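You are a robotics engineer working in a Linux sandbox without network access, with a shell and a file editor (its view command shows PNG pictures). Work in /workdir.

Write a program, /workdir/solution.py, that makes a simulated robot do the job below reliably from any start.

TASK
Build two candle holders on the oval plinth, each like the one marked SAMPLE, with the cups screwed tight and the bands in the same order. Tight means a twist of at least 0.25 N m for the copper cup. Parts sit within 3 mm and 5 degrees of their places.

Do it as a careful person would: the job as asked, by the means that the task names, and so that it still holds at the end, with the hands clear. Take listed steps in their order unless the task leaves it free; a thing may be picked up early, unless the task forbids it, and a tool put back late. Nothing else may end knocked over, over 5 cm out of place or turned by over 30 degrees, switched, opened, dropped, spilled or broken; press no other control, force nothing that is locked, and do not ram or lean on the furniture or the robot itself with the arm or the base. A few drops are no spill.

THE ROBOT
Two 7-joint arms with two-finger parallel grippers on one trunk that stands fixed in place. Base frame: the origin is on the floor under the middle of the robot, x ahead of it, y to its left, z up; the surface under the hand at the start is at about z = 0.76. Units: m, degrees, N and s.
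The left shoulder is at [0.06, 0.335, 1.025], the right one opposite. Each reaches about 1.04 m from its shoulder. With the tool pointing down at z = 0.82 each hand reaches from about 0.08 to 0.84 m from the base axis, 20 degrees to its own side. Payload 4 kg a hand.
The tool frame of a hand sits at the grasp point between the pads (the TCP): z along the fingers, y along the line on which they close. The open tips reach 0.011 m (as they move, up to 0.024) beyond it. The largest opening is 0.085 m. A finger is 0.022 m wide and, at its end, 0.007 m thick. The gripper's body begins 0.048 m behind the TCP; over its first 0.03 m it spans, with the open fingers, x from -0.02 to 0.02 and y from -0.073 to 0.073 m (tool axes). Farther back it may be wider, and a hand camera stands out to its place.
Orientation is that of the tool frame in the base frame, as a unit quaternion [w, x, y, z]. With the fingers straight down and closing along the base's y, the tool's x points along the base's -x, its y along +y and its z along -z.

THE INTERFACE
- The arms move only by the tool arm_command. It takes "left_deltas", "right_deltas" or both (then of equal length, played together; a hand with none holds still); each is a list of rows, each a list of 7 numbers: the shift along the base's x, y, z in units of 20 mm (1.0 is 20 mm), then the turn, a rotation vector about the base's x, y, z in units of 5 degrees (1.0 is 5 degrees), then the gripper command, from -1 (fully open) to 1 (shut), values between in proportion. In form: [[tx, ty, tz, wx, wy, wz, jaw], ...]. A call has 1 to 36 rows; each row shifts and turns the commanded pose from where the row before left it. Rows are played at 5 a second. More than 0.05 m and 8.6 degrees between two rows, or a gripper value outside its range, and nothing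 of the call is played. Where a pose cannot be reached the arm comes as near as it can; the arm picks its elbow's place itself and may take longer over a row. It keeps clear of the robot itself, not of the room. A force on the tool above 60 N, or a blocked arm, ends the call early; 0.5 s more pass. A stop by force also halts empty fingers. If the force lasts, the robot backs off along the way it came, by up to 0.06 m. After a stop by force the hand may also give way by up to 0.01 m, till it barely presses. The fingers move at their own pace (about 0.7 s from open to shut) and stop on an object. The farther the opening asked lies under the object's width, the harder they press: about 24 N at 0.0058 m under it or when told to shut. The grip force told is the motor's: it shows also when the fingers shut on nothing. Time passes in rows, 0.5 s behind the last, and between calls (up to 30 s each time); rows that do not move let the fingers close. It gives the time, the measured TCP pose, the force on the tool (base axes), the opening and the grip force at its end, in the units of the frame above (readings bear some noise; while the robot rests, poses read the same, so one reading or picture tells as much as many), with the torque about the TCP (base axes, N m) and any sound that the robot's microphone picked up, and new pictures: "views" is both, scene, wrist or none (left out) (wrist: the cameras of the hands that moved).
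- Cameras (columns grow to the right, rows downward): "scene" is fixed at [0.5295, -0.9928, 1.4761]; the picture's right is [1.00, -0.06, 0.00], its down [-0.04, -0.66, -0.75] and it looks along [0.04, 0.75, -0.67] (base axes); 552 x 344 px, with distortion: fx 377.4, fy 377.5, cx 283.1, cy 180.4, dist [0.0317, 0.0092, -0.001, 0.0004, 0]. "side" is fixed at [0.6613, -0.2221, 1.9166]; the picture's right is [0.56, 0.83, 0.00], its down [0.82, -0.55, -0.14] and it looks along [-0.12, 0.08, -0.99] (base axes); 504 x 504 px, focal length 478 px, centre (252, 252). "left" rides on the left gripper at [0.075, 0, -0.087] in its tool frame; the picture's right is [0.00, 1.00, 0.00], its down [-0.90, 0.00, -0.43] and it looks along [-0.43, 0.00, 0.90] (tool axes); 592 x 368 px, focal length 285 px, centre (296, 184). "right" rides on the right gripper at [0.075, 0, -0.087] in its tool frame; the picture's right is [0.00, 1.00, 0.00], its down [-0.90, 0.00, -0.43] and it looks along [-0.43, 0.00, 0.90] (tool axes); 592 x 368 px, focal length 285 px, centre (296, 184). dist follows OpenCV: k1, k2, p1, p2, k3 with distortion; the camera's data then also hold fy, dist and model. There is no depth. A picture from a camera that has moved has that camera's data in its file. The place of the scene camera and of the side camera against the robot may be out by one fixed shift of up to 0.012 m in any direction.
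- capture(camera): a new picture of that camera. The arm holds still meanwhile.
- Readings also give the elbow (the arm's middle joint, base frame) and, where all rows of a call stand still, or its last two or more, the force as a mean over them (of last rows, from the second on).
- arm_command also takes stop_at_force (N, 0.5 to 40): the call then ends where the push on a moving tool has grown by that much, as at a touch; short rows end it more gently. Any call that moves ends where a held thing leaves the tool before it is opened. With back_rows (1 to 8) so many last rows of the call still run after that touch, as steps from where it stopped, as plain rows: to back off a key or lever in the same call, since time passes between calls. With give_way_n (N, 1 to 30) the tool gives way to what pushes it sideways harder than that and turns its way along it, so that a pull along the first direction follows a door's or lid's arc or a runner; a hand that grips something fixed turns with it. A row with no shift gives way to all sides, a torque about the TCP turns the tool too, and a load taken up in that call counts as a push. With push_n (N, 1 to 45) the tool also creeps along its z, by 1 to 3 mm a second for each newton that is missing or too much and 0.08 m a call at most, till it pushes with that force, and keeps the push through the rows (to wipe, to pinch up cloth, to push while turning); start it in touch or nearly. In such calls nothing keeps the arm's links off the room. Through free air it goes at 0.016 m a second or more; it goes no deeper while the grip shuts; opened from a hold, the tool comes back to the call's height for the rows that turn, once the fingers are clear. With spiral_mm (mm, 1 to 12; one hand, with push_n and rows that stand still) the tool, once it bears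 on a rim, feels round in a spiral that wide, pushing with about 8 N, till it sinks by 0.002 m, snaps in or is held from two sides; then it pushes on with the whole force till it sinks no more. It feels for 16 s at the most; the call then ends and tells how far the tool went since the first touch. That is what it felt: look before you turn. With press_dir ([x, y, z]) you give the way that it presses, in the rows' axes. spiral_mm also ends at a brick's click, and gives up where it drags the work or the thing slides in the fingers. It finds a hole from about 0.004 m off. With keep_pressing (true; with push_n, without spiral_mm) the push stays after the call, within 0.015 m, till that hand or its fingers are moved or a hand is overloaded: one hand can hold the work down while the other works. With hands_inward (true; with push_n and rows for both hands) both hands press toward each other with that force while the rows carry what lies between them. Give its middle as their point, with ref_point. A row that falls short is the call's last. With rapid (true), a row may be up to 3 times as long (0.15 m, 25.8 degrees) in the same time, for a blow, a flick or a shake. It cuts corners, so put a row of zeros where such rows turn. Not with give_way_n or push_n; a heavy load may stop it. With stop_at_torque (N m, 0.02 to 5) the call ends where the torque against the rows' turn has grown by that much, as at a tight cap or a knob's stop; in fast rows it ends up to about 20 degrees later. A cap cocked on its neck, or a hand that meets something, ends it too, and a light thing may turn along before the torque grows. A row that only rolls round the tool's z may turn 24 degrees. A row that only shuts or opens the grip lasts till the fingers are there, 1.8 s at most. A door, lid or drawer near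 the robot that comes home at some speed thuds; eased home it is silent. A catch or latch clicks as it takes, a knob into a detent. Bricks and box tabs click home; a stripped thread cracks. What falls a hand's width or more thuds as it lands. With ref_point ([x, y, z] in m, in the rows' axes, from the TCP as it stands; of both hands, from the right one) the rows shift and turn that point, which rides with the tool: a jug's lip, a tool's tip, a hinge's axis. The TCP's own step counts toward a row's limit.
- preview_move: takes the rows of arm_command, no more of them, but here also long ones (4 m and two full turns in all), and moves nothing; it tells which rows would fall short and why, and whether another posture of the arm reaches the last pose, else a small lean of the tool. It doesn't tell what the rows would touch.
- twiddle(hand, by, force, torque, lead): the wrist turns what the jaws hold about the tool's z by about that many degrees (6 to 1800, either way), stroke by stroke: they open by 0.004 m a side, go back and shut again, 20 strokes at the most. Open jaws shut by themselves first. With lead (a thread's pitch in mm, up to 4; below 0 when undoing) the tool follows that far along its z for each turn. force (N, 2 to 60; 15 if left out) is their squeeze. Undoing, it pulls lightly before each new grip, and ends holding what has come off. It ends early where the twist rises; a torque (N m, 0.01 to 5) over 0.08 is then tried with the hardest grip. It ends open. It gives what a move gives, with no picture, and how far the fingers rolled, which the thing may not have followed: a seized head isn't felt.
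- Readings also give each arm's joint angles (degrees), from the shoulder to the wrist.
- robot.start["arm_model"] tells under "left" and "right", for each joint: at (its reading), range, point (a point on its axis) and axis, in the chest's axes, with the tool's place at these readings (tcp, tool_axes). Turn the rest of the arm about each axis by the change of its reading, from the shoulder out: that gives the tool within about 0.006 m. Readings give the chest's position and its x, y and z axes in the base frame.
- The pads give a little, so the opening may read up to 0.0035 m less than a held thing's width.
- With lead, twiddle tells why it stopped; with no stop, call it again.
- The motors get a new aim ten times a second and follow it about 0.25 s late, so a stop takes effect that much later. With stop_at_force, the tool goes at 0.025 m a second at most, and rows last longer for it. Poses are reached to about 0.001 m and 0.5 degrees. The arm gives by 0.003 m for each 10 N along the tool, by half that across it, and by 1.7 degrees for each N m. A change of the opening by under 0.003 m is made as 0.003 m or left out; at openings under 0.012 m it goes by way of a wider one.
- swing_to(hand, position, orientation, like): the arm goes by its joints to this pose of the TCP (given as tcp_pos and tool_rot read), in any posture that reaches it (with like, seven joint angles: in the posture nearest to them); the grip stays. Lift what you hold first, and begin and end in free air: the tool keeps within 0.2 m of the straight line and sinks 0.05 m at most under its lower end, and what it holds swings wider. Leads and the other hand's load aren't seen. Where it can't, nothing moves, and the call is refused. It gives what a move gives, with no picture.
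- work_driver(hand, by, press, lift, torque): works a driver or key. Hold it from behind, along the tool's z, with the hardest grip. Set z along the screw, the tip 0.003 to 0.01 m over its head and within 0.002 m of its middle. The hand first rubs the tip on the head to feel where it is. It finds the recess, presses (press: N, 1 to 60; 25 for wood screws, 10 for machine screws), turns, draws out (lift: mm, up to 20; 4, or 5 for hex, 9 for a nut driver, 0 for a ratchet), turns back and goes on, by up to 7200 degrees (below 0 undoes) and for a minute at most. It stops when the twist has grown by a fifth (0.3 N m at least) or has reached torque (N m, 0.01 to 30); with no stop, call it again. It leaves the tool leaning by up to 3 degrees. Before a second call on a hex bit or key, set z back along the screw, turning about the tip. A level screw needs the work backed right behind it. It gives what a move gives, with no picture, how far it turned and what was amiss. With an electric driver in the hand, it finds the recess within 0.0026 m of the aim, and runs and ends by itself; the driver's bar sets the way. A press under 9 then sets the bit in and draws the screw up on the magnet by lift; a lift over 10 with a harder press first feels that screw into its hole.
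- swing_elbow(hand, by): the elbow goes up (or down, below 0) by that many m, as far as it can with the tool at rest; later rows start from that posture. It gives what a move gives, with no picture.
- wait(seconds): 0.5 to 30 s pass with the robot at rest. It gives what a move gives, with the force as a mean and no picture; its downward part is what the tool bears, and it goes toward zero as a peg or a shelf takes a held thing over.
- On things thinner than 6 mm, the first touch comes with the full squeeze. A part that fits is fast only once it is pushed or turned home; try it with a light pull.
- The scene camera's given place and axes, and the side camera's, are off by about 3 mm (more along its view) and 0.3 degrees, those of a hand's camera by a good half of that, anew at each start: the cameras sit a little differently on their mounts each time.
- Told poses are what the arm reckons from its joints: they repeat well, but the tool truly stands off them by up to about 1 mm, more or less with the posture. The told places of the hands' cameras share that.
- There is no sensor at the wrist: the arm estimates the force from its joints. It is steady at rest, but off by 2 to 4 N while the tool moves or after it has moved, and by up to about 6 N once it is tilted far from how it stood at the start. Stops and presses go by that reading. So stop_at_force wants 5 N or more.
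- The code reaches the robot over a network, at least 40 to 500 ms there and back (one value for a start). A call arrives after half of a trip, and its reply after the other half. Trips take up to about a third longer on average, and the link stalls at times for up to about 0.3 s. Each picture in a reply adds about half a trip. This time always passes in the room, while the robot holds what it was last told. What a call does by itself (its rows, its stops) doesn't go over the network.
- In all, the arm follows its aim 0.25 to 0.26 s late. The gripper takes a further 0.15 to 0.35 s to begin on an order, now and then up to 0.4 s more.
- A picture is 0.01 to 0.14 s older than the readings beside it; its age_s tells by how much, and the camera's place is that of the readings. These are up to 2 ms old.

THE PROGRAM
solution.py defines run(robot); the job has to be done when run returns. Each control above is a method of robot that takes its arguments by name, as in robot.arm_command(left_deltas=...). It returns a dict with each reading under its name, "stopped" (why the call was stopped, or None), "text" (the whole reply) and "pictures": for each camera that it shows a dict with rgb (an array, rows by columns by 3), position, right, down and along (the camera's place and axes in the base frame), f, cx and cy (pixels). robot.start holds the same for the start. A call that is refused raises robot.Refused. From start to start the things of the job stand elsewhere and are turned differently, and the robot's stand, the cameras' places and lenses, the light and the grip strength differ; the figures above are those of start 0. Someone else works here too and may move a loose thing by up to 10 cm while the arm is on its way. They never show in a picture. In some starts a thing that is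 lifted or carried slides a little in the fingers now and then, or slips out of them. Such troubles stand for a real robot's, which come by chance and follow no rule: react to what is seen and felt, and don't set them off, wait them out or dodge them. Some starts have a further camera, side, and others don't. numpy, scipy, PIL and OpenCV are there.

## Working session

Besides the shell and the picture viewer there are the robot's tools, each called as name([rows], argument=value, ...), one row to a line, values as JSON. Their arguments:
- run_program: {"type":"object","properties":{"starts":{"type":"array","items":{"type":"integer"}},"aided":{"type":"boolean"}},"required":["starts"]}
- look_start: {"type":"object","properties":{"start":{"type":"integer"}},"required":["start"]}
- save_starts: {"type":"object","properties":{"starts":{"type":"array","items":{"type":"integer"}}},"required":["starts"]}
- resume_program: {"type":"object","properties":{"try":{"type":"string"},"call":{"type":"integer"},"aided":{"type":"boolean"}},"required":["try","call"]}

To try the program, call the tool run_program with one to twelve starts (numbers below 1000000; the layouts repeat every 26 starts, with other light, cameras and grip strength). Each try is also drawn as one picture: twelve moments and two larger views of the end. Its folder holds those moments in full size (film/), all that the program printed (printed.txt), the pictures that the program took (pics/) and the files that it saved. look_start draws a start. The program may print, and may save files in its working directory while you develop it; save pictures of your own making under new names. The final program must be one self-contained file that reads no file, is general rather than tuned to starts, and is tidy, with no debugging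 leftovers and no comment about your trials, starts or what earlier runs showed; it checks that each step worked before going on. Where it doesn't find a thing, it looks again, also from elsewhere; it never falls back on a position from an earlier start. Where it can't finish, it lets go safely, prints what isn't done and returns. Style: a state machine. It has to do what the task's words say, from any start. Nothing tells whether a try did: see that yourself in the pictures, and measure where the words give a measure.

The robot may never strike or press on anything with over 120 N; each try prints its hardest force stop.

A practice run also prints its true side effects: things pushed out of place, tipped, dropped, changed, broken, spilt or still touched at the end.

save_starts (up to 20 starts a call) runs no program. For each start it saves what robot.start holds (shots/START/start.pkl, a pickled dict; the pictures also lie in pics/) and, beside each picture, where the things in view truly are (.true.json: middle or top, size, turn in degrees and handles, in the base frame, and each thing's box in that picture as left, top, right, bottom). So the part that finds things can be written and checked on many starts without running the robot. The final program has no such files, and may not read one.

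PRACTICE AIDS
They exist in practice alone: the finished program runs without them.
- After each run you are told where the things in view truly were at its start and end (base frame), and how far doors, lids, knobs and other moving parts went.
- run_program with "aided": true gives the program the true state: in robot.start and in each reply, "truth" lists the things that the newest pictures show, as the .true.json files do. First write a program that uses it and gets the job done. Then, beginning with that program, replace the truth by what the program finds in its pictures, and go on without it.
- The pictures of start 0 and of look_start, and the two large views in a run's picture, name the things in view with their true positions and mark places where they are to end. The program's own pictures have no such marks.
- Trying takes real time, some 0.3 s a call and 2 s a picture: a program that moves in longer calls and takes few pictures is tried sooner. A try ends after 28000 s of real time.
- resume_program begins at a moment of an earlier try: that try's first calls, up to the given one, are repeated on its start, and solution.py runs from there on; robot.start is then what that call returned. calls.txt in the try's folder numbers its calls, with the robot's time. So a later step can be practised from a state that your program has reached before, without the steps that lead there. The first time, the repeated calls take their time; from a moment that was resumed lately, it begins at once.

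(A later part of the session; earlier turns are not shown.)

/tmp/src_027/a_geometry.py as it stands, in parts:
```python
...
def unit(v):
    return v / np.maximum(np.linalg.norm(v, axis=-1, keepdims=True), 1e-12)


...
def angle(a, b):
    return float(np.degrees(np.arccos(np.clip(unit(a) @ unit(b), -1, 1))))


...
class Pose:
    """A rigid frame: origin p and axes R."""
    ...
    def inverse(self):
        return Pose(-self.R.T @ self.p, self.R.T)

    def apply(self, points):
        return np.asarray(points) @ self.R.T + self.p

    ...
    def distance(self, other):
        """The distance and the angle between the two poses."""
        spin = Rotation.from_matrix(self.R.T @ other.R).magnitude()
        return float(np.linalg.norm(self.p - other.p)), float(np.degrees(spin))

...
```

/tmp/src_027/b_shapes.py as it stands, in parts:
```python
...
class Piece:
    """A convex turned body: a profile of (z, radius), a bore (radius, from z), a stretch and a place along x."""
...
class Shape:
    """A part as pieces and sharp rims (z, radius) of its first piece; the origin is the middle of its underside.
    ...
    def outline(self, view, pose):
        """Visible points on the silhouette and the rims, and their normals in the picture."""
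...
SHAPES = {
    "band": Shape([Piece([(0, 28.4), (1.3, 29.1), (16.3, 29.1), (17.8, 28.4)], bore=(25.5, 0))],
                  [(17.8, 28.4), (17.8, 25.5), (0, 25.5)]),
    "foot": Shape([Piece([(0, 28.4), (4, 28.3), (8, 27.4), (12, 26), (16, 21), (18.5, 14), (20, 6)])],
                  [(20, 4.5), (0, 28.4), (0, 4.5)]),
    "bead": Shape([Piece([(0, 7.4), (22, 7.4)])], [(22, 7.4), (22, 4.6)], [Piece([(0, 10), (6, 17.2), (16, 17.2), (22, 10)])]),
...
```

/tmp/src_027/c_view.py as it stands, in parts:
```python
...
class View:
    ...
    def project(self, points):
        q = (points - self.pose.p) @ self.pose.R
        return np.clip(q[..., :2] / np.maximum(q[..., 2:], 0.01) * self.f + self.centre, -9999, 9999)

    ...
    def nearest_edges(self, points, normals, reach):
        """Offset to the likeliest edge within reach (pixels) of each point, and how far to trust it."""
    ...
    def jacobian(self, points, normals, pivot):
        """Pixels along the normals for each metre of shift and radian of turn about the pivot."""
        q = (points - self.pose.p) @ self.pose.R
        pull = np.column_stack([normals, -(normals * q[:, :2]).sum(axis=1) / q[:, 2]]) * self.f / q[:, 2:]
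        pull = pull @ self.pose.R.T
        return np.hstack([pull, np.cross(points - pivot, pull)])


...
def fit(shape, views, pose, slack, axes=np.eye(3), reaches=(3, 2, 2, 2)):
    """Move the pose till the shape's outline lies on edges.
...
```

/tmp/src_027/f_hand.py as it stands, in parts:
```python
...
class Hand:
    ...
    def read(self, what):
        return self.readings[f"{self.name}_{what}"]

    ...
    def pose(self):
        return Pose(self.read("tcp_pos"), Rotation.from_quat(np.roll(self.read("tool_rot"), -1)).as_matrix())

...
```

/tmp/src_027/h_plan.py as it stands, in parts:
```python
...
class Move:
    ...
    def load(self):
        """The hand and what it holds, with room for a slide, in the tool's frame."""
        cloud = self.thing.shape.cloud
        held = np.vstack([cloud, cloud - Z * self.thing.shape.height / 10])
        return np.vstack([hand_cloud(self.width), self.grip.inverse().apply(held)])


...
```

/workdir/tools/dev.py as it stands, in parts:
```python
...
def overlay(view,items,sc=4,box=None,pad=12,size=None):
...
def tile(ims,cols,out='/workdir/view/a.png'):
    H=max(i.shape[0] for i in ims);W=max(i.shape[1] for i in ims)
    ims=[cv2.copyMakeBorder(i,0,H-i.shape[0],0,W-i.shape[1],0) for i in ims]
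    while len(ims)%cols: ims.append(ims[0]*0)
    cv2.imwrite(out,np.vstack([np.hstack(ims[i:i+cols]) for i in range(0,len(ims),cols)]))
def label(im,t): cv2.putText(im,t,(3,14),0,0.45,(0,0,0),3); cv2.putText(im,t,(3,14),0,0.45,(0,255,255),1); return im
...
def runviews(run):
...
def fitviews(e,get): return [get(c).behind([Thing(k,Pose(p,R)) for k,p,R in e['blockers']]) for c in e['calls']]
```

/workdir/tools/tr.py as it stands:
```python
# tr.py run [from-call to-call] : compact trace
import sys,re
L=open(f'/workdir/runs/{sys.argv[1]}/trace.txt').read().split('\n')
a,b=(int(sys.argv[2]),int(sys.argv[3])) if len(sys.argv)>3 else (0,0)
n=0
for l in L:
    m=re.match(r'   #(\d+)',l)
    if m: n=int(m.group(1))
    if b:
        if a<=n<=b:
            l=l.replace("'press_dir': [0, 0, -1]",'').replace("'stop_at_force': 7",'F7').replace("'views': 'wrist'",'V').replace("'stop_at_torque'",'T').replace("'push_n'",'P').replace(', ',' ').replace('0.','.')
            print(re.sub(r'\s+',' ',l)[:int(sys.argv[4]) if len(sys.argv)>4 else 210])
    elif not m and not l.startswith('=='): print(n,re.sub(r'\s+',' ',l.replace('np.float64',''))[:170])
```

```bash
cd /workdir && cat > /tmp/v.py <<'E'
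exec(open('/workdir/tools/dev.py').read())
L,get=runviews('027_start1028')
ims=[]
for c in (21,26,30,34,38,46,54,62):
    es=[e for e in L if e['what']=='fit' and e['calls']==[c] and e['kind']=='foot']
    e=es[0]
    v=get(c)
    ims.append(label(overlay(v,[(SHAPES['foot'],Pose(*e['pose']))],size=380,pad=25),str(c)))
tile(ims,4)
E
python3 /tmp/v.py; python3 tools/tr.py 027_start1028 100 135 200 | grep -v "find_fallen" | cut -c1-200
```

```text
 #100 t=273 l n=25 {V} p [.4801 .0784 .8735] F [1.0 -1.5 1.6] T [.2 .16 -.13] gap .0851 q [-4 51 -63 91 48 68 65] 
 #101 t=280 l n=35 {V} p [.4892 .0971 .8735] F [-.1 1.5 1.1] T [-.11 -.05 .03] gap .0851 q [24 34 -6 93 4 53 -122] 
 #102 t=286 l n=25 {V} p [.4958 .0785 .874] F [-.6 1.0 .9] T [-.29 -.23 -.05] gap .0851 q [4 44 -46 88 35 62 2] 
== examine ('foot' -1)
== choose ('foot' -1)
 #103 preview_move every row is in reach
 move left foot [.4831 .0891 .76 ] -> [ .6 -.0084 .776 ] tilt 0 rolls -0 0 cost 2.12 None cpu .4
== pick ('foot' -1)
 #104 t=294 l n=10 {V} p [.4833 .0882 .8293] F [-1.4 1.0 1.0] T [-.15 -.25 .0] gap .0711 q [8 44 -36 94 32 52 -26] 
 fit pick foot p [.4833 .0892 .7603] moved [.2 .1 .3] tilt .0 sup .82
 #105 t=295 l n=1 p [.4833 .0898 .8294] F [-1.5 .3 1.7] T [-.06 -.28 -.03] gap .0711 q [7 44 -36 95 32 52 -26] 
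 #106 t=296 l n=1 p [.4834 .0897 .8295] F [-1.5 .4 1.6] T [-.09 -.28 -.01] gap .0711 q [7 44 -36 94 32 52 -26] 
 #107 t=299 l n=10 {F7} p [.4828 .0881 .7803] F [.1 .2 2.2] T [-.2 .01 .02] gap .0711 q [10 48 -33 96 34 46 -28] 
 #108 t=301 l n=1 p [.4831 .0883 .7808] F [-.3 -.4 2.8] T [-.14 -.06 -.01] gap .0568 q [10 48 -33 96 34 46 -29] 
== line_up ('foot' -1)
 #109 t=304 l n=13 {V} p [.5611 .0143 .8635] F [-.9 2.4 -.1] T [-.4 -.14 -.1] gap .0568 q [15 53 -36 68 30 69 -20] 
 fit see_hold foot p [.561 .0146 .8429] moved [-.4 -.6 -. ] tilt .2 sup .73
 fit see_hold foot p [.5607 .0149 .8425] moved [-.7 -.3 -.5] tilt .6 sup .73
 fit see_hold foot p [.5603 .015 .8424] moved [ .3 -1.1 1.4] tilt 4.0 sup .80
 fit see_holder plinth p [ .5973 -.0624 .7601] moved [-.3 -. -.4] tilt .0 sup .84
== put_on ('foot' -1)
 #110 t=305 l n=1 p [.5999 -.0075 .8634] F [-.4 1.3 1.1] T [-.32 -.07 -.09] gap .0568 q [19 58 -35 54 31 75 -15] 
 #111 t=306 l n=2 p [.6003 -.0076 .8512] F [-.6 -.2 -.7] T [.02 -.14 -.03] gap .0568 q [19 59 -35 55 31 74 -16] 
 #112 t=307 l n=1 p [.5999 -.0076 .8502] F [-1.4 -.7 .0] T [.08 -.24 -.02] gap .0568 q [19 59 -35 54 31 74 -16] 
 #113 t=310 l n=12 {V F7} p [.5999 -.0076 .8396] F [-1.2 1.3 -.2] T [-.13 -.24 .04] gap .0568 q [19 60 -34 56 31 72 -16] 
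 fit see_hold foot p [ .5999 -.0074 .8191] moved [ . -. .1] tilt .1 sup .77
 fit see_hold foot p [ .5998 -.0074 .8192] moved [ . -. .2] tilt .4 sup .78
 fit see_hold foot p [ .5998 -.0074 .8192] moved [-.1 -. .2] tilt .7 sup .78
 #114 t=314 l n=15 {F7} p [.5999 -.0074 .7969] F [-1.2 1.2 2.7] T [-.11 -.21 -.05] gap .0568 q [19 62 -33 58 32 67 -17] 
 #115 t=315 l n=1 p [.6 -.0076 .7957] F [.2 .9 1.4] T [-.15 -.09 -.04] gap .0711 q [19 62 -33 58 32 67 -17] 
== check ('foot' -1)
 #116 t=316 l n=5 p [.5999 -.0082 .8253] F [-1.1 .5 1.8] T [-.05 -.24 -.09] gap .0711 q [19 60 -34 57 30 70 -16] 
 #117 t=321 l n=18 {V} p [.6339 .0459 .8923] F [-.5 -.8 2.2] T [.09 -.3 -.16] gap .0851 q [9 60 -27 45 3 81 -81] 
 fit see_holder plinth p [ .5972 -.0638 .7599] moved [-.1 -.4 -.1] tilt .0 sup .79
 fit see_seated foot p [ .6018 -.0067 .7759] moved [ .3 .1 -.1] tilt 2.0 sup .57
== choose ('foot' -1)
 #118 t=328 l n=32 p [.4504 .5011 1.0594] F [.4 .6 1.9] T [-.06 -.19 -.19] gap .0851 q [-49 20 -36 84 11 80 -10] 
 #119 swing_to ('left' [-24.0 16.1 -.7 84.8 .5 79.0 .2] None)
 #120 preview_move every row is in reach
 move right foot [ .4462 -.3424 .7599] -> [ .5949 -.1187 .776 ] tilt 0 rolls 1 0 cost 2.13 None cpu .2
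== pick ('foot' 1)
 #121 t=336 r n=21 {V} p [.446 -.3429 .8298] F [.4 1.5 -2.3] T [-.51 .08 .27] gap .0711 q [-7 29 -6 115 5 36 -3] 
 fit pick foot p [ .4464 -.3419 .7602] moved [ .2 -.5 .3] tilt .0 sup .81
 #122 t=337 r n=1 p [.447 -.3423 .8302] F [.3 2.0 -1.1] T [-.55 .06 .3] gap .0711 q [-7 29 -6 115 5 36 -3] 
 #123 t=338 r n=1 p [.4466 -.3416 .829] F [.1 2.4 -.7] T [-.55 .06 .24] gap .0711 q [-6 29 -6 115 5 36 -3] 
 #124 t=340 r n=10 {F7} p [.4459 -.3424 .7797] F [-1.4 .9 .5] T [-.28 .12 .23] gap .0711 q [-6 35 -5 117 6 28 -4] 
 #125 t=342 r n=1 p [.4459 -.3425 .7801] F [-.4 .5 .9] T [-.28 .3 .15] gap .056 q [-6 35 -5 118 6 27 -4] 
== line_up ('foot' 1)
 #126 t=347 r n=21 {V} p [.552 -.136 .8628] F [1.5 1.6 -.1] T [-.23 .33 .05] gap .056 q [15 40 -11 84 9 56 -6] 
 fit see_hold foot p [ .5523 -.1356 .8431] moved [ .1 -.3 .2] tilt .2 sup .62
 fit see_hold foot p [ .5526 -.1355 .8443] moved [-.6 -.6 -.6] tilt 1.3 sup .67
 fit see_hold foot p [ .551 -.1363 .8418] moved [-. -.6 -.2] tilt 7.7 sup .72
 fit see_holder plinth p [ .5978 -.0633 .7598] moved [-.4 .5 -.1] tilt .0 sup .87
== put_on ('foot' 1)
 #127 t=348 r n=1 p [.5955 -.1186 .8627] F [1.4 1.5 -.8] T [-.28 .32 -.09] gap .056 q [16 46 -11 73 9 62 -5] 
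 #128 t=349 r n=2 p [.5954 -.1189 .8498] F [-.4 1.2 -1.6] T [-.3 .02 .11] gap .056 q [16 47 -11 74 9 60 -5] 
 #129 t=350 r n=1 p [.5952 -.1188 .8496] F [.5 2.4 -1.3] T [-.4 .21 .18] gap .056 q [16 46 -11 75 9 59 -6] 
 #130 t=353 r n=12 {V F7} p [.5951 -.1185 .8385] F [.5 .8 -1.2] T [-.16 .21 .22] gap .056 q [16 47 -11 75 9 58 -6] 
 fit see_hold foot p [ .5958 -.1179 .8191] moved [.3 .2 .3] tilt .4 sup .69
 fit see_hold foot p [ .5962 -.1178 .82 ] moved [-.3 -.1 -.7] tilt .6 sup .77
 fit see_hold foot p [ .5943 -.1189 .8171] moved [ .4 -.1 .3] tilt 7.5 sup .81
 #131 t=357 r n=15 {F7} p [.5953 -.1188 .7959] F [-.3 .3 -1.5] T [-.35 .05 .25] gap .056 q [16 50 -10 77 10 52 -6] 
 #132 t=358 r n=1 p [.595 -.1186 .795] F [-.7 .7 -.5] T [-.36 .07 .27] gap .0717 q [16 51 -10 77 10 53 -6] 
== check ('foot' 1)
 #133 t=360 r n=6 p [.5949 -.1183 .8254] F [.8 1.0 -.6] T [-.19 .23 -.04] gap .0717 q [16 48 -10 76 9 56 -6] 
 #134 t=364 r n=20 {V} p [.6341 -.1695 .9538] F [-2.2 1.2 .0] T [-.43 -.01 .22] gap .0851 q [7 52 0 46 -17 93 -59] 
 fit see_holder plinth p [ .597 -.0622 .7601] moved [.2 .1 .2] tilt .0 sup .77
 fit see_seated foot p [ .5958 -.118 .7761] moved [.2 .2 .1] tilt .6 sup .72
== choose ('foot' 1)
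 #135 preview_move every row is in reach
 move right bead [ .5131 -.1017 .7599] -> [ .5994 -.0073 .796 ] tilt 0 rolls -12 0 cost .00 None cpu .2
== pick ('bead' -1)
```

View /workdir/view/a.png

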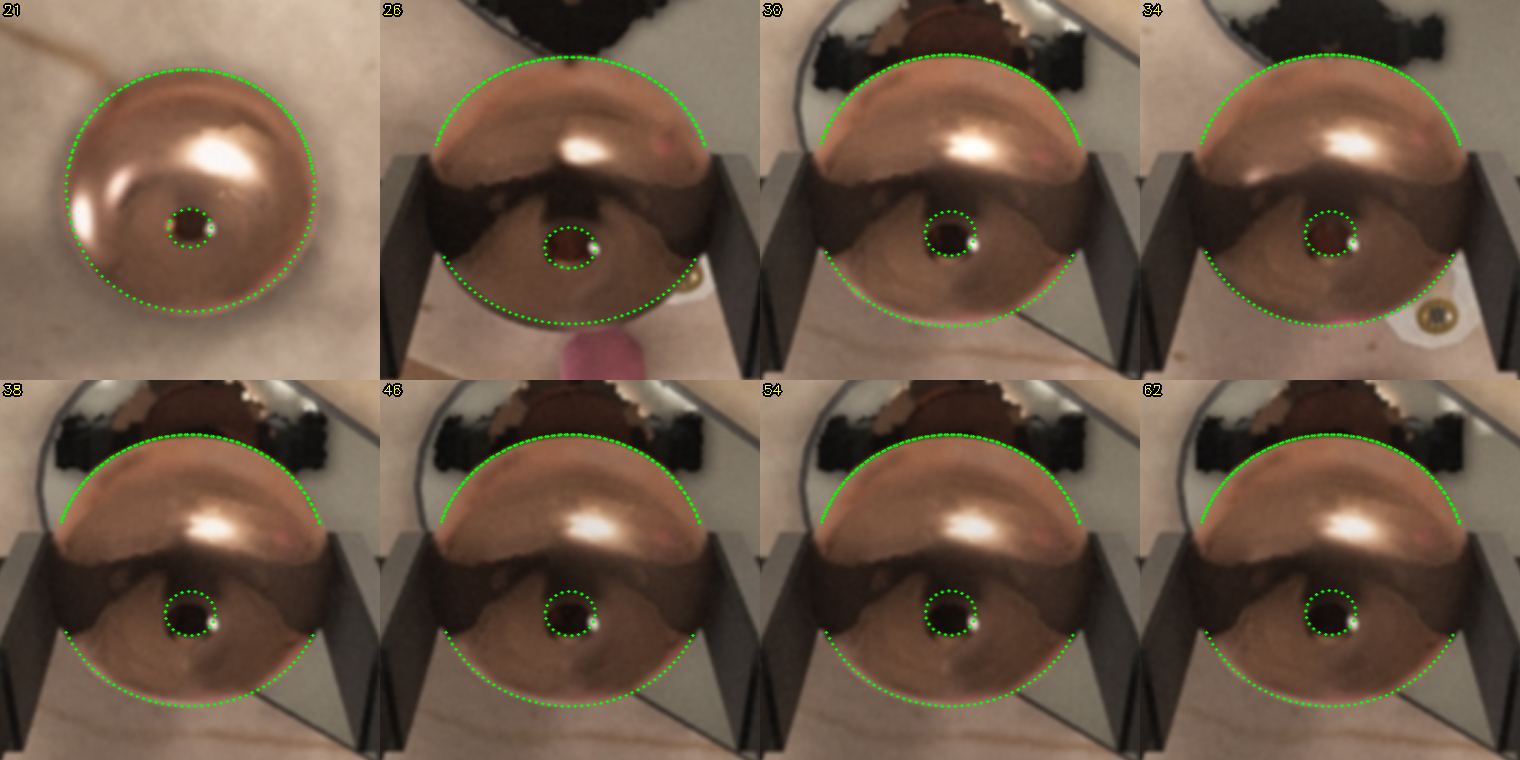

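```bash
cd /workdir && grep -n "force on the tool" runs/027_start1028/trace.txt | sed -e 's/0\././g' | cut -c1-260 | head -20; sed -n 30,34p runs/027_start1028/calls.txt | cut -c1-400; echo; for r in runs/027*; do echo $r $(grep -c "force on the tool" $r/trace.txt); done
```

```text
49:   #31 t=118 r n=15 {'stop_at_force': 7} p [.5973, -.0062, .8309] F [.6, -1.3, 1.1] T [.12, .26, .08] gap .0552 q [24, 50, -14, 73, 14, 51, -9]  row 6 (right hand): the force on the tool changed by as much as  
50:   #32 t=120 r n=12 {'stop_at_force': 7} p [.5973, -.0063, .8307] F [.3, .8, -.3] T [.11, .3, .07] gap .0552 q [24, 50, -14, 73, 14, 51, -9]  row 3 (right hand): the force on the tool changed by as much as  
66:   #39 t=132 r n=14 {'stop_at_force': 7} p [.5988, -.0067, .8304] F [1.5, .2, -2.3] T [.03, .35, .31] gap .0552 q [24, 50, -14, 72, 13, 51, -8]  row 6 (right hand): the force on the tool changed by as much as  
67:   #40 t=133 r n=12 {'stop_at_force': 7} p [.5988, -.0067, .8302] F [.6, -.9, .2] T [.02, .39, .31] gap .0552 q [24, 50, -14, 72, 13, 51, -8]  row 3 (right hand): the force on the tool changed by as much as  
83:   #47 t=146 r n=14 {'stop_at_force': 7} p [.5994, -.0064, .8307] F [1.3, 1.4, -.3] T [-.45, .35, .22] gap .0552 q [24, 50, -13, 73, 13, 50, -9]  row 6 (right hand): the force on the tool changed by as much as  
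84:   #48 t=147 r n=11 {'stop_at_force': 7} p [.5994, -.0063, .8303] F [1.4, 1.3, -.8] T [-.41, .27, .22] gap .0552 q [24, 50, -13, 73, 13, 50, -9]  row 4 (right hand): the force on the tool changed by as much as  
100:   #55 t=159 r n=15 {'stop_at_force': 7} p [.5992, -.0059, .8298] F [.9, 1.0, -1.4] T [-.04, .29, .15] gap .0552 q [24, 50, -13, 72, 13, 51, -8]  row 7 (right hand): the force on the tool changed by as much as  
101:   #56 t=161 r n=11 {'stop_at_force': 7} p [.5991, -.0058, .8293] F [1.1, 1.0, -1.0] T [-.03, .36, .14] gap .0552 q [24, 50, -13, 72, 13, 51, -8]  row 3 (right hand): the force on the tool changed by as much as  
117:   #63 t=173 r n=15 {'stop_at_force': 7} p [.5981, -.0066, .8297] F [1.1, 1.0, 1.3] T [-.04, .14, .22] gap .0552 q [25, 50, -12, 73, 12, 50, -8]  row 6 (right hand): the force on the tool changed by as much as  
118:   #64 t=174 r n=11 {'stop_at_force': 7} p [.598, -.0066, .8294] F [.5, .7, .4] T [-.02, .07, .19] gap .0552 q [25, 50, -12, 73, 12, 50, -8]  row 3 (right hand): the force on the tool changed by as much as  
134:   #71 t=187 r n=15 {'stop_at_force': 7} p [.5977, -.0075, .8303] F [2.3, 2.9, -1.3] T [.01, .53, .12] gap .0552 q [25, 49, -12, 74, 12, 50, -8]  row 6 (right hand): the force on the tool changed by as much as  
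135:   #72 t=188 r n=11 {'stop_at_force': 7} p [.5977, -.0075, .8301] F [1.2, 1.8, -.7] T [.01, .51, .11] gap .0552 q [25, 49, -12, 74, 12, 50, -8]  row 3 (right hand): the force on the tool changed by as much as  
151:   #79 t=200 r n=15 {'stop_at_force': 7} p [.5978, -.0084, .8302] F [1.8, 2.7, .5] T [-.15, .38, .23] gap .0552 q [25, 49, -11, 74, 12, 49, -8]  row 6 (right hand): the force on the tool changed by as much as  
152:   #80 t=202 r n=11 {'stop_at_force': 7} p [.5978, -.0084, .8298] F [2.5, 2.4, -1.3] T [-.13, .38, .2] gap .0552 q [25, 49, -11, 74, 12, 49, -8]  row 3 (right hand): the force on the tool changed by as much as  
157:   #83 t=210 r n=10 {'stop_at_force': 7} p [.4816, .0864, .7819] F [1.5, -.6, .1] T [-.05, .3, .19] gap .0552 q [38, 51, -13, 81, 15, 44, -10]  row 10 (right hand): the force on the tool changed by as much as 
30 116.2 s arm_command
31 118.2 s arm_command
32 119.5 s arm_command
33 121.7 s arm_command
34 123.7 s arm_command

runs/027_start1014 3
runs/027_start1028 15
runs/027_start1031 0
runs/027_start1032 2
runs/027_start1033 2
runs/027_start1035 4
runs/027_start1036 0
runs/027_start1038 3
runs/027_start1039 3
```

```bash
cd /workdir && cat tools/holds.py; ls runs | tr '\n' ' '
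```

```text
# holds.py runs... : in-hand fits where the rival matters
exec(open('/workdir/tools/dev.py').read())
import collections
S=collections.defaultdict(list)
for run in sys.argv[1:]:
    L=pickle.load(open(f'/workdir/runs/{run}/log.pkl','rb'))
    st={e['call']:e['state'] for e in L if e['what']=='view'}
    F=[e for e in L if e['what']=='fit' and e['who']=='see_hold']
    for a,b in zip(F[::2],F[1::2]):
        A,B=Pose(*a['pose']),Pose(*b['pose']); h=SHAPES[a['kind']].height
        d=(B.p-A.p)@A.R*1000; c=a['calls'][0]
        S[a['kind']].append((a['support'],b['support']))
        if b['support']>a['support']+0.06+0.005*angle(A.axis,B.axis) or a['support']<0.6:
            print(run[-7:],c,st[c],a['kind'],'%.2f %.2f'%(a['support'],b['support']),np.round(d,1),'%.1f'%angle(A.axis,B.axis))
for k,v in S.items(): print(k,len(v),np.percentile(np.array(v)[:,0],[0,5,25,50,100]).round(2))
003_start1 004_start0 005_start0 006_start0 007_start0 008_start0 009_start0 010_start0 011_start0 012_start1 012_start13 012_start17 012_start19 012_start2 012_start21 012_start24 012_start4 013_start1 013_start13 013_start2 014_start1 014_start13 015_start13 016_start1 016_start13 016_start2 017_start1 017_start2 018_start30 018_start32 018_start37 018_start41 018_start46 019_start41 020_start41 021_start41 022_start29 022_start30 022_start33 022_start42 022_start49 022_start60 023_start57 023_start61 023_start62 023_start64 024_start66 024_start69 024_start70 025_start52 025_start92 025_start95 025_start96 026_start71 026_start73 026_start74 026_start76 027_start1014 027_start1028 027_start1031 027_start1032 027_start1033 027_start1035 027_start1036 027_start1038 027_start1039 
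```

```bash
cd /workdir && cat > tools/holds.py <<'E'
# holds.py runs... : in-hand fits where a slid hypothesis won (or nearly)
exec(open('/workdir/tools/dev.py').read())
import collections,itertools
S=collections.defaultdict(list)
for run in sys.argv[1:]:
    run=os.path.basename(run)
    L=pickle.load(open(f'/workdir/runs/{run}/log.pkl','rb'))
    st={e['call']:(e['state'],e['gap']) for e in L if e['what']=='view'}
    F=[e for e in L if e['what']=='fit' and e['who']=='see_hold']
    for c,g in itertools.groupby(F,key=lambda e:e['calls'][0]):
        g=list(g); prior=Pose(*g[0]['start'])
        sc=[g[0]['support']]+[e['support']-0.07-np.dot(Pose(*e['pose']).distance(prior),(4,0.008)) for e in g[1:]]
        k=int(np.argmax(sc)); B=Pose(*g[k]['pose'])
        S[g[0]['kind']].append(g[0]['support'])
        if k: print(run[-9:],c,st[c],g[0]['kind'],'%.2f -> %.2f'%(g[0]['support'],g[k]['support']),np.round((B.p-prior.p)@prior.R*1000,1),'tilt %.1f'%angle(prior.axis,B.axis))
for k,v in S.items(): print(k,len(v),np.percentile(v,[0,5,25,50,100]).round(2))
E
python3 tools/holds.py runs/02[2-7]*
```

```text
2_start29 42 ('line_up', 0.0558) foot 0.79 -> 0.90 [0.3 0.1 1.3] tilt 2.9
2_start30 24 ('line_up', 0.0568) foot 0.79 -> 0.90 [0.8 0.1 2.1] tilt 0.1
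2_start30 139 ('set_down', 0.0488) cup 0.54 -> 0.87 [ 0.9  0.2 -1.5] tilt 0.7
2_start30 150 ('line_up', 0.0488) cup 0.47 -> 0.69 [-3.5  0.9 -7.9] tilt 0.6
2_start30 155 ('put_on', 0.0488) cup 0.47 -> 0.83 [-10.6  -0.2  -7.9] tilt 4.0
2_start33 27 ('line_up', 0.0568) foot 0.72 -> 0.84 [ 0.  -0.1  1.5] tilt 2.2
2_start42 25 ('line_up', 0.056) foot 0.71 -> 0.85 [ 0.2 -0.1  1.7] tilt 2.9
2_start42 40 ('line_up', 0.0563) foot 0.71 -> 0.82 [ 0.6 -0.2  2.1] tilt 2.8
2_start42 85 ('set_down', 0.0336) candle 0.37 -> 0.82 [-10.6  -0.  -10.3] tilt 14.4
2_start42 415 ('line_up', 0.0336) candle 0.71 -> 0.90 [ 0.7 -0.   3.2] tilt 0.1
2_start49 42 ('line_up', 0.0562) foot 0.65 -> 0.84 [-0.2 -0.6 -0.9] tilt 3.2
2_start49 72 ('line_up', 0.0351) bead 0.77 -> 0.91 [-1.7 -0.8 -2.8] tilt 0.4
2_start49 260 ('set_down', 0.0488) cup 0.71 -> 0.84 [-0.4  0.3  1. ] tilt 0.2
2_start49 386 ('put_on', 0.0343) candle 0.74 -> 0.84 [ 1.3 -0.   2.3] tilt 0.9
2_start60 25 ('line_up', 0.0568) foot 0.81 -> 0.94 [0.1 0.2 0.3] tilt 3.0
2_start60 41 ('line_up', 0.0551) foot 0.69 -> 0.84 [-0.4  0.3 -0.1] tilt 3.3
2_start60 88 ('line_up', 0.0485) cup 0.37 -> 0.63 [ 11.8  -0.2 -11.5] tilt 3.1
2_start60 264 ('set_down', 0.0488) cup 0.48 -> 0.89 [ 1.5 -0.4 -2.1] tilt 0.2
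3_start57 26 ('line_up', 0.0568) foot 0.81 -> 0.94 [-0.4 -0.1  0.8] tilt 3.0
3_start57 42 ('line_up', 0.0568) foot 0.74 -> 0.87 [ 0.2 -0.3  1.1] tilt 2.9
3_start61 42 ('line_up', 0.0556) foot 0.73 -> 0.84 [0.1 0.1 0.8] tilt 3.1
3_start61 363 ('line_up', 0.0343) candle 0.80 -> 0.94 [0.5 0.3 2. ] tilt 0.2
3_start62 26 ('line_up', 0.0568) foot 0.65 -> 0.84 [1.  0.1 1.4] tilt 1.8
3_start62 41 ('line_up', 0.0556) foot 0.71 -> 0.85 [ 0.9 -0.4  2.1] tilt 0.1
3_start62 390 ('put_on', 0.0344) candle 0.83 -> 0.96 [0.7 0.  2.2] tilt 0.2
3_start64 41 ('line_up', 0.057) foot 0.62 -> 0.83 [-0.3  0.   0.2] tilt 3.0
3_start64 305 ('line_up', 0.0485) cup 0.33 -> 0.84 [ -2.1  -1.  -24.8] tilt 0.2
4_start66 276 ('set_down', 0.0343) candle 0.65 -> 0.96 [-0.3  0.5  1.1] tilt 2.5
4_start70 121 ('line_up', 0.0569) foot 0.25 -> 0.64 [-1.3 -0.1  7.2] tilt 17.4
4_start70 347 ('set_down', 0.034) candle 0.79 -> 0.88 [-0.7 -0.1  0.9] tilt 1.0
5_start52 88 ('set_down', 0.0571) foot 0.45 -> 0.78 [5.1 0.4 8. ] tilt 16.0
5_start52 370 ('set_down', 0.0348) bead 0.44 -> 0.90 [-14.2   0.3  -4.1] tilt 26.9
5_start52 434 ('set_down', 0.0343) bead 0.39 -> 0.63 [ -5.4   0.5 -10.7] tilt 8.5
5_start52 445 ('line_up', 0.0355) bead 0.54 -> 0.92 [-3.5 -0.1 -0.4] tilt 0.1
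5_start92 184 ('put_on', 0.0565) foot 0.77 -> 0.87 [-0.2  0.4  0.6] tilt 2.6
5_start92 197 ('line_up', 0.0562) foot 0.60 -> 0.72 [-0.9 -0.5  0.4] tilt 2.6
5_start95 48 ('set_down', 0.0559) foot 0.27 -> 0.69 [-7.1  0.  10.5] tilt 9.1
5_start95 121 ('set_down', 0.0552) foot 0.71 -> 0.82 [0.6 0.  4. ] tilt 0.4
5_start95 249 ('set_down', 0.0552) foot 0.62 -> 0.84 [2.  0.3 1.1] tilt 0.9
5_start95 264 ('line_up', 0.0552) foot 0.73 -> 0.86 [-0.5  0.5  0.7] tilt 2.5
5_start95 373 ('line_up', 0.0347) bead 0.80 -> 0.90 [-1.2 -0.2 -2.6] tilt 0.6
6_start71 78 ('set_down', 0.0556) foot 0.77 -> 0.91 [-5.9 -0.  -1.1] tilt 0.5
6_start71 101 ('put_on', 0.0556) foot 0.71 -> 0.88 [ 1.7 -0.2  2.7] tilt 0.6
6_start71 112 ('line_up', 0.0559) foot 0.67 -> 0.81 [ 0.4 -0.   2. ] tilt 0.2
6_start71 470 ('put_on', 0.0343) candle 0.79 -> 0.90 [ 0.1 -0.4  1.6] tilt 0.4
6_start73 72 ('put_on', 0.0568) foot 0.73 -> 0.83 [0.4 0.2 1.2] tilt 1.2
6_start73 478 ('set_down', 0.0337) candle 0.21 -> 0.90 [ 5.   0.5 -0.5] tilt 1.0
6_start74 49 ('set_down', 0.0555) foot 0.78 -> 0.91 [-5.8 -0.1 -0.9] tilt 0.6
6_start74 377 ('line_up', 0.0335) candle 0.60 -> 0.89 [ 0.2  0.1 -3.7] tilt 0.3
6_start76 80 ('line_up', 0.056) foot 0.76 -> 0.87 [-0.  -0.2  1.4] tilt 3.4
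start1014 43 ('set_down', 0.036) bead 0.66 -> 0.93 [-4.4 -0.  -2.6] tilt 8.4
start1014 391 ('line_up', 0.0337) candle 0.74 -> 0.91 [0.8 0.4 2.7] tilt 0.3
start1014 406 ('line_up', 0.034) candle 0.82 -> 0.90 [-0.7  0.5 -1.7] tilt 0.1
start1028 26 ('line_up', 0.0552) foot 0.65 -> 0.83 [-0.5  0.3 -0.2] tilt 8.3
start1028 46 ('put_on', 0.0552) foot 0.72 -> 0.82 [ 0.2 -0.  -1. ] tilt 2.8
start1028 50 ('line_up', 0.0552) foot 0.62 -> 0.79 [-0.3  0.1  0.8] tilt 3.1
start1028 54 ('put_on', 0.0552) foot 0.66 -> 0.79 [ 0.4 -0.1 -0.8] tilt 2.9
start1028 58 ('line_up', 0.0552) foot 0.64 -> 0.77 [-0.3  0.2  0.9] tilt 3.0
start1028 70 ('put_on', 0.0552) foot 0.69 -> 0.79 [ 0.2 -0.  -1. ] tilt 2.7
start1028 74 ('line_up', 0.0552) foot 0.66 -> 0.79 [-0.3  0.2  0.8] tilt 2.9
start1028 78 ('put_on', 0.0552) foot 0.68 -> 0.78 [ 0.3 -0.2 -0.8] tilt 2.7
start1028 320 ('set_down', 0.0487) cup 0.77 -> 0.86 [-0.4  0.1 -0. ] tilt 0.3
start1028 493 ('line_up', 0.0344) candle 0.81 -> 0.94 [0.2 0.3 1.8] tilt 0.7
start1028 497 ('put_on', 0.0344) candle 0.68 -> 0.93 [ 1.8 -0.  -0.6] tilt 2.6
start1031 40 ('line_up', 0.0568) foot 0.72 -> 0.82 [ 0.1 -0.1  2.4] tilt 0.1
start1031 318 ('line_up', 0.0581) band 0.30 -> 0.71 [-4.1 -0.   0.9] tilt 0.2
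start1031 396 ('line_up', 0.0343) candle 0.80 -> 0.94 [0.1 0.5 2.2] tilt 0.1
start1032 26 ('line_up', 0.0553) foot 0.73 -> 0.82 [ 1.1 -0.4  2.3] tilt 0.1
start1032 41 ('line_up', 0.0563) foot 0.73 -> 0.84 [-0.5 -0.3  1. ] tilt 3.8
start1033 42 ('line_up', 0.0564) foot 0.70 -> 0.83 [0.4 0.5 1.7] tilt 0.2
start1033 46 ('put_on', 0.0555) foot 0.55 -> 0.85 [ 1.4 -0.1  0.3] tilt 2.6
start1033 75 ('line_up', 0.0339) bead 0.78 -> 0.90 [-1.3  0.  -3.1] tilt 1.2
start1033 237 ('put_on', 0.0579) band 0.32 -> 0.68 [-4.4  0.1  5. ] tilt 0.2
start1035 45 ('line_up', 0.056) foot 0.76 -> 0.90 [ 0.4 -0.   1.5] tilt 3.6
start1036 25 ('line_up', 0.0569) foot 0.56 -> 0.72 [ 0.6 -0.5  1.3] tilt 1.3
start1038 30 ('put_on', 0.056) foot 0.76 -> 0.87 [-0.1 -0.2  1. ] tilt 3.0
start1038 42 ('line_up', 0.0564) foot 0.77 -> 0.89 [-0.6 -0.   0.3] tilt 3.2
start1039 109 ('set_down', 0.0489) cup 0.64 -> 0.93 [-1.7  0.2  0.8] tilt 0.4
foot 147 [0.25 0.61 0.7  0.76 0.94]
bead 103 [0.39 0.77 0.86 0.89 0.97]
cup 164 [0.33 0.62 0.77 0.82 0.94]
band 316 [0.3  0.66 0.72 0.75 0.85]
candle 77 [0.21 0.64 0.79 0.84 0.96]
```

```bash
cd /workdir && cat > /tmp/foot.py <<'E'
exec(open('/workdir/tools/dev.py').read())
import itertools
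D=[]
for run in sorted(glob.glob('/workdir/runs/02[237]_*')):
    run=os.path.basename(run)
    L,get=runviews(run)
    st={e['call']:e['state'] for e in L if e['what']=='view'}
    F=[e for e in L if e['what']=='fit' and e['kind']=='foot' and e['who'] in('see_hold','see_seated','pick')]
    prev=None
    for c,g in itertools.groupby(F,key=lambda e:e['calls'][0]):
        e=list(g)[0]
        if e['who']=='see_hold' and prev!='pick': continue
        prev=e['who']
        p=Pose(*e['start']) if e['who']=='see_hold' else Pose(*e['pose'])
        if e['who']=='pick': p=Pose([*p.p[:2],0.76])
        if e['who']=='see_seated': p=Pose([*p.p[:2],0.776])
        if e['support']>0.5: D.append((run,c,e['who'],fitviews(e,get)[0],p))
print(len(D))
# signed radial residuals by the profile height of the outline point
sh=SHAPES['foot']
import collections
R=collections.defaultdict(list)
for run,c,who,v,p in D:
    p,_=fit(sh,[v],p,(1,1,0.01,0,0,0))
    pts,n=sh.outline(v,p); gap,tr=v.nearest_edges(pts,n,4)
    q=p.inverse().apply(pts)*1000; r=np.hypot(q[:,0],q[:,1])
    cen=v.project(p.apply(np.column_stack([0*r,0*r,q[:,2]/1000])))
    sg=np.sign(((v.project(pts)-cen)*n).sum(1)); mm=np.linalg.norm(pts-v.pose.p,axis=1)/v.f*1000
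    far=((pts-p.p)*[1,1,0])@((v.pose.p-p.p)*[1,1,0])<0
    for z,rr,g,t,f in zip(q[:,2],r,gap*sg*mm,tr,far):
        if t>0.4: R[(who,round(z/2)*2,rr>10,f)].append(g)
for k in sorted(R): 
    if len(R[k])>40: print(k,len(R[k]),np.percentile(R[k],[25,50,75]).round(2))
pickle.dump(D,open('/tmp/foot.pkl','wb'))
E
python3 /tmp/foot.py
```

```text
116
('pick', 0, np.True_, np.False_) 3074 [-0.16 -0.    0.09]
('pick', 2, np.True_, np.False_) 43 [-0.25 -0.04  0.12]
('pick', 4, np.True_, np.False_) 452 [-0.43  0.09  0.37]
('pick', 4, np.True_, np.True_) 161 [-0.75 -0.14  0.31]
('pick', 8, np.True_, np.True_) 412 [-0.2   0.11  0.41]
('pick', 10, np.True_, np.True_) 48 [-0.05  0.22  0.39]
('pick', 12, np.True_, np.True_) 1185 [-0.2   0.2   0.54]
('pick', 20, np.False_, np.False_) 305 [-0.12  0.08  0.41]
('pick', 20, np.False_, np.True_) 305 [-1.3  -0.69  0.  ]
('see_hold', 0, np.True_, np.False_) 3847 [-0.18 -0.01  0.1 ]
('see_hold', 4, np.True_, np.False_) 150 [0.02 0.16 0.36]
('see_hold', 12, np.True_, np.True_) 1868 [0.01 0.43 0.85]
('see_hold', 20, np.False_, np.False_) 427 [-0.11  0.17  0.34]
('see_hold', 20, np.False_, np.True_) 394 [-0.1   0.16  0.39]
('see_seated', 0, np.True_, np.False_) 2330 [-0.44  0.02  0.56]
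('see_seated', 4, np.True_, np.False_) 115 [-0.4   0.05  0.5 ]
('see_seated', 4, np.True_, np.True_) 67 [-0.59  0.36  0.88]
('see_seated', 8, np.True_, np.True_) 131 [-0.48  0.16  0.79]
('see_seated', 10, np.True_, np.True_) 62 [-0.41  0.06  0.49]
('see_seated', 12, np.True_, np.True_) 860 [-0.71 -0.03  0.55]
('see_seated', 20, np.False_, np.False_) 219 [-0.65 -0.06  0.58]
('see_seated', 20, np.False_, np.True_) 153 [-1.07 -0.39  0.22]
```

```bash
cd /workdir && cat > /tmp/foot2.py <<'E'
exec(open('/workdir/tools/dev.py').read())
import collections
D=pickle.load(open('/tmp/foot.pkl','rb'))
def resid(sh):
    R=collections.defaultdict(list)
    for run,c,who,v,p in D:
        if who=='see_seated': continue
        p,_=fit(sh,[v],p,(1,1,0.01,0,0,0))
        pts,n=sh.outline(v,p); gap,tr=v.nearest_edges(pts,n,4)
        J=v.jacobian(pts,n,p.p)[:,:3]; N=unit(J)@p.R; q=p.inverse().apply(pts)*1000
        sg=np.sign((N[:,:2]*q[:,:2]).sum(1)); N*=sg[:,None]; g=gap*sg/np.linalg.norm(J,axis=1)*1000
        el=np.degrees(np.arcsin(N[:,2])); r=np.hypot(q[:,0],q[:,1])
        for e,gg,t,rr in zip(el,g,tr,r):
            if t>0.4 and rr>10: R[(round(e/6)*6,who)].append(gg)
    for k in sorted(R):
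        if len(R[k])>40: print(k,len(R[k]),np.percentile(R[k],[25,50,75]).round(2))
def tilts(sh):
    out=[]
    for run,c,who,v,p in D:
        if who!='see_hold': continue
        a,sa=fit(sh,[v],p,(0.5,0.3,0.4,0.2,0.3,0),p.R); b,sb=fit(sh,[v],p,(2,0.3,2,0.5,3,0),p.R)
        out.append((sa,sb,*((b.p-p.p)@p.R*1000),np.degrees((p.R.T@b.axis)[0])))
    out=np.array(out); print(np.percentile(out,[5,25,50,75,95],axis=0).round(2))
resid(SHAPES['foot']); tilts(SHAPES['foot'])
E
python3 /tmp/foot2.py
```

```text
(-24, 'see_hold') 803 [-0.01  0.09  0.27]
(-18, 'pick') 581 [0.01 0.05 0.12]
(-18, 'see_hold') 779 [-0.13 -0.01  0.07]
(-12, 'pick') 735 [-0.06  0.01  0.08]
(-12, 'see_hold') 422 [-0.28 -0.11  0.01]
(-6, 'pick') 967 [-0.26 -0.09  0.05]
(-6, 'see_hold') 1174 [-0.18 -0.01  0.06]
(0, 'pick') 765 [-0.28 -0.08  0.07]
(0, 'see_hold') 670 [-0.37 -0.14  0.05]
(6, 'pick') 457 [-0.2   0.16  0.41]
(6, 'see_hold') 176 [0.08 0.27 0.49]
(12, 'pick') 393 [-0.51 -0.03  0.33]
(18, 'pick') 443 [-0.09  0.19  0.5 ]
(18, 'see_hold') 49 [0.15 0.53 0.83]
(24, 'pick') 424 [-0.07  0.14  0.37]
(24, 'see_hold') 243 [0.03 0.29 0.5 ]
(30, 'pick') 331 [-0.53  0.2   0.49]
(30, 'see_hold') 531 [0.   0.44 0.71]
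(36, 'pick') 301 [-0.56  0.29  0.64]
(36, 'see_hold') 261 [0.09 0.46 0.77]
(42, 'see_hold') 443 [-0.05  0.57  0.88]
(48, 'see_hold') 355 [0.01 0.26 0.67]
[[ 0.63  0.74 -0.72 -0.78 -0.53 -0.23]
 [ 0.71  0.77 -0.19 -0.42  0.22  0.28]
 [ 0.74  0.81  0.26 -0.03  0.72  1.39]
 [ 0.78  0.86  0.6   0.13  1.42  2.96]
 [ 0.84  0.91  0.8   0.55  1.99  3.26]]
```

```bash
cd /workdir && cat > /tmp/foot3.py <<'E'
src=open('/tmp/foot2.py').read().rsplit('\nresid(',1)[0]; exec(src)
for prof in ([(0,28.4),(4,28.4),(8,27.9),(12,26.4),(16,23.2),(18.5,18),(20,8)],
             [(0,28.4),(4,28.4),(8,27.9),(12,26.6),(14,25.2),(16,22.5),(18.5,16),(20,8)],
             [(0,28.4),(4,28.5),(8,28.0),(12,26.8),(15,24.5),(18.5,18),(20,8)]):
    sh=Shape([Piece(prof)],[(20,4.5),(0,28.4),(0,4.5)]); print(prof); tilts(sh)
resid(sh)
E
python3 /tmp/foot3.py
```

```text
[(0, 28.4), (4, 28.4), (8, 27.9), (12, 26.4), (16, 23.2), (18.5, 18), (20, 8)]
[[ 0.7   0.73 -0.46 -0.75 -0.71 -0.88]
 [ 0.75  0.79 -0.16 -0.34 -0.13 -0.17]
 [ 0.78  0.82  0.19 -0.04  0.37  1.22]
 [ 0.82  0.86  0.6   0.14  0.91  1.58]
 [ 0.89  0.92  0.77  0.52  1.42  2.03]]
[(0, 28.4), (4, 28.4), (8, 27.9), (12, 26.6), (14, 25.2), (16, 22.5), (18.5, 16), (20, 8)]
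[[ 0.72  0.75 -0.51 -0.76 -1.   -1.2 ]
 [ 0.76  0.79 -0.25 -0.35 -0.33 -0.61]
 [ 0.8   0.82  0.23 -0.04  0.19  1.12]
 [ 0.83  0.86  0.55  0.15  0.68  1.52]
 [ 0.9   0.92  0.76  0.54  1.15  1.82]]
[(0, 28.4), (4, 28.5), (8, 28.0), (12, 26.8), (15, 24.5), (18.5, 18), (20, 8)]
[[ 0.7   0.74 -0.55 -0.76 -1.27 -1.52]
 [ 0.76  0.79 -0.29 -0.35 -0.54 -0.85]
 [ 0.79  0.81  0.22 -0.05 -0.09  0.78]
 [ 0.83  0.85  0.54  0.16  0.44  1.1 ]
 [ 0.9   0.92  0.73  0.5   0.99  1.52]]
(-24, 'see_hold') 807 [-0.03  0.1   0.28]
(-18, 'pick') 580 [-0.02  0.03  0.07]
(-18, 'see_hold') 783 [-0.15 -0.01  0.09]
(-12, 'pick') 735 [-0.09 -0.01  0.06]
(-12, 'see_hold') 411 [-0.28 -0.08  0.02]
(-6, 'pick') 974 [-0.29 -0.11  0.01]
(-6, 'see_hold') 1181 [-0.17 -0.01  0.06]
(0, 'pick') 743 [-0.34 -0.13 -0.  ]
(0, 'see_hold') 638 [-0.39 -0.2  -0.01]
(6, 'pick') 383 [-0.55 -0.04  0.21]
(6, 'see_hold') 113 [-0.11  0.04  0.22]
(12, 'pick') 325 [-0.98 -0.42 -0.02]
(18, 'pick') 436 [-0.69 -0.32 -0.05]
(24, 'pick') 457 [-0.66 -0.4  -0.11]
(24, 'see_hold') 200 [-0.49 -0.25 -0.04]
(30, 'pick') 326 [-0.62 -0.3  -0.02]
(30, 'see_hold') 544 [-0.33 -0.03  0.14]
(36, 'pick') 331 [-0.57 -0.09  0.17]
(36, 'see_hold') 337 [-0.19  0.01  0.18]
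(42, 'see_hold') 373 [-0.04  0.05  0.2 ]
(48, 'see_hold') 409 [-0.06  0.04  0.19]
```

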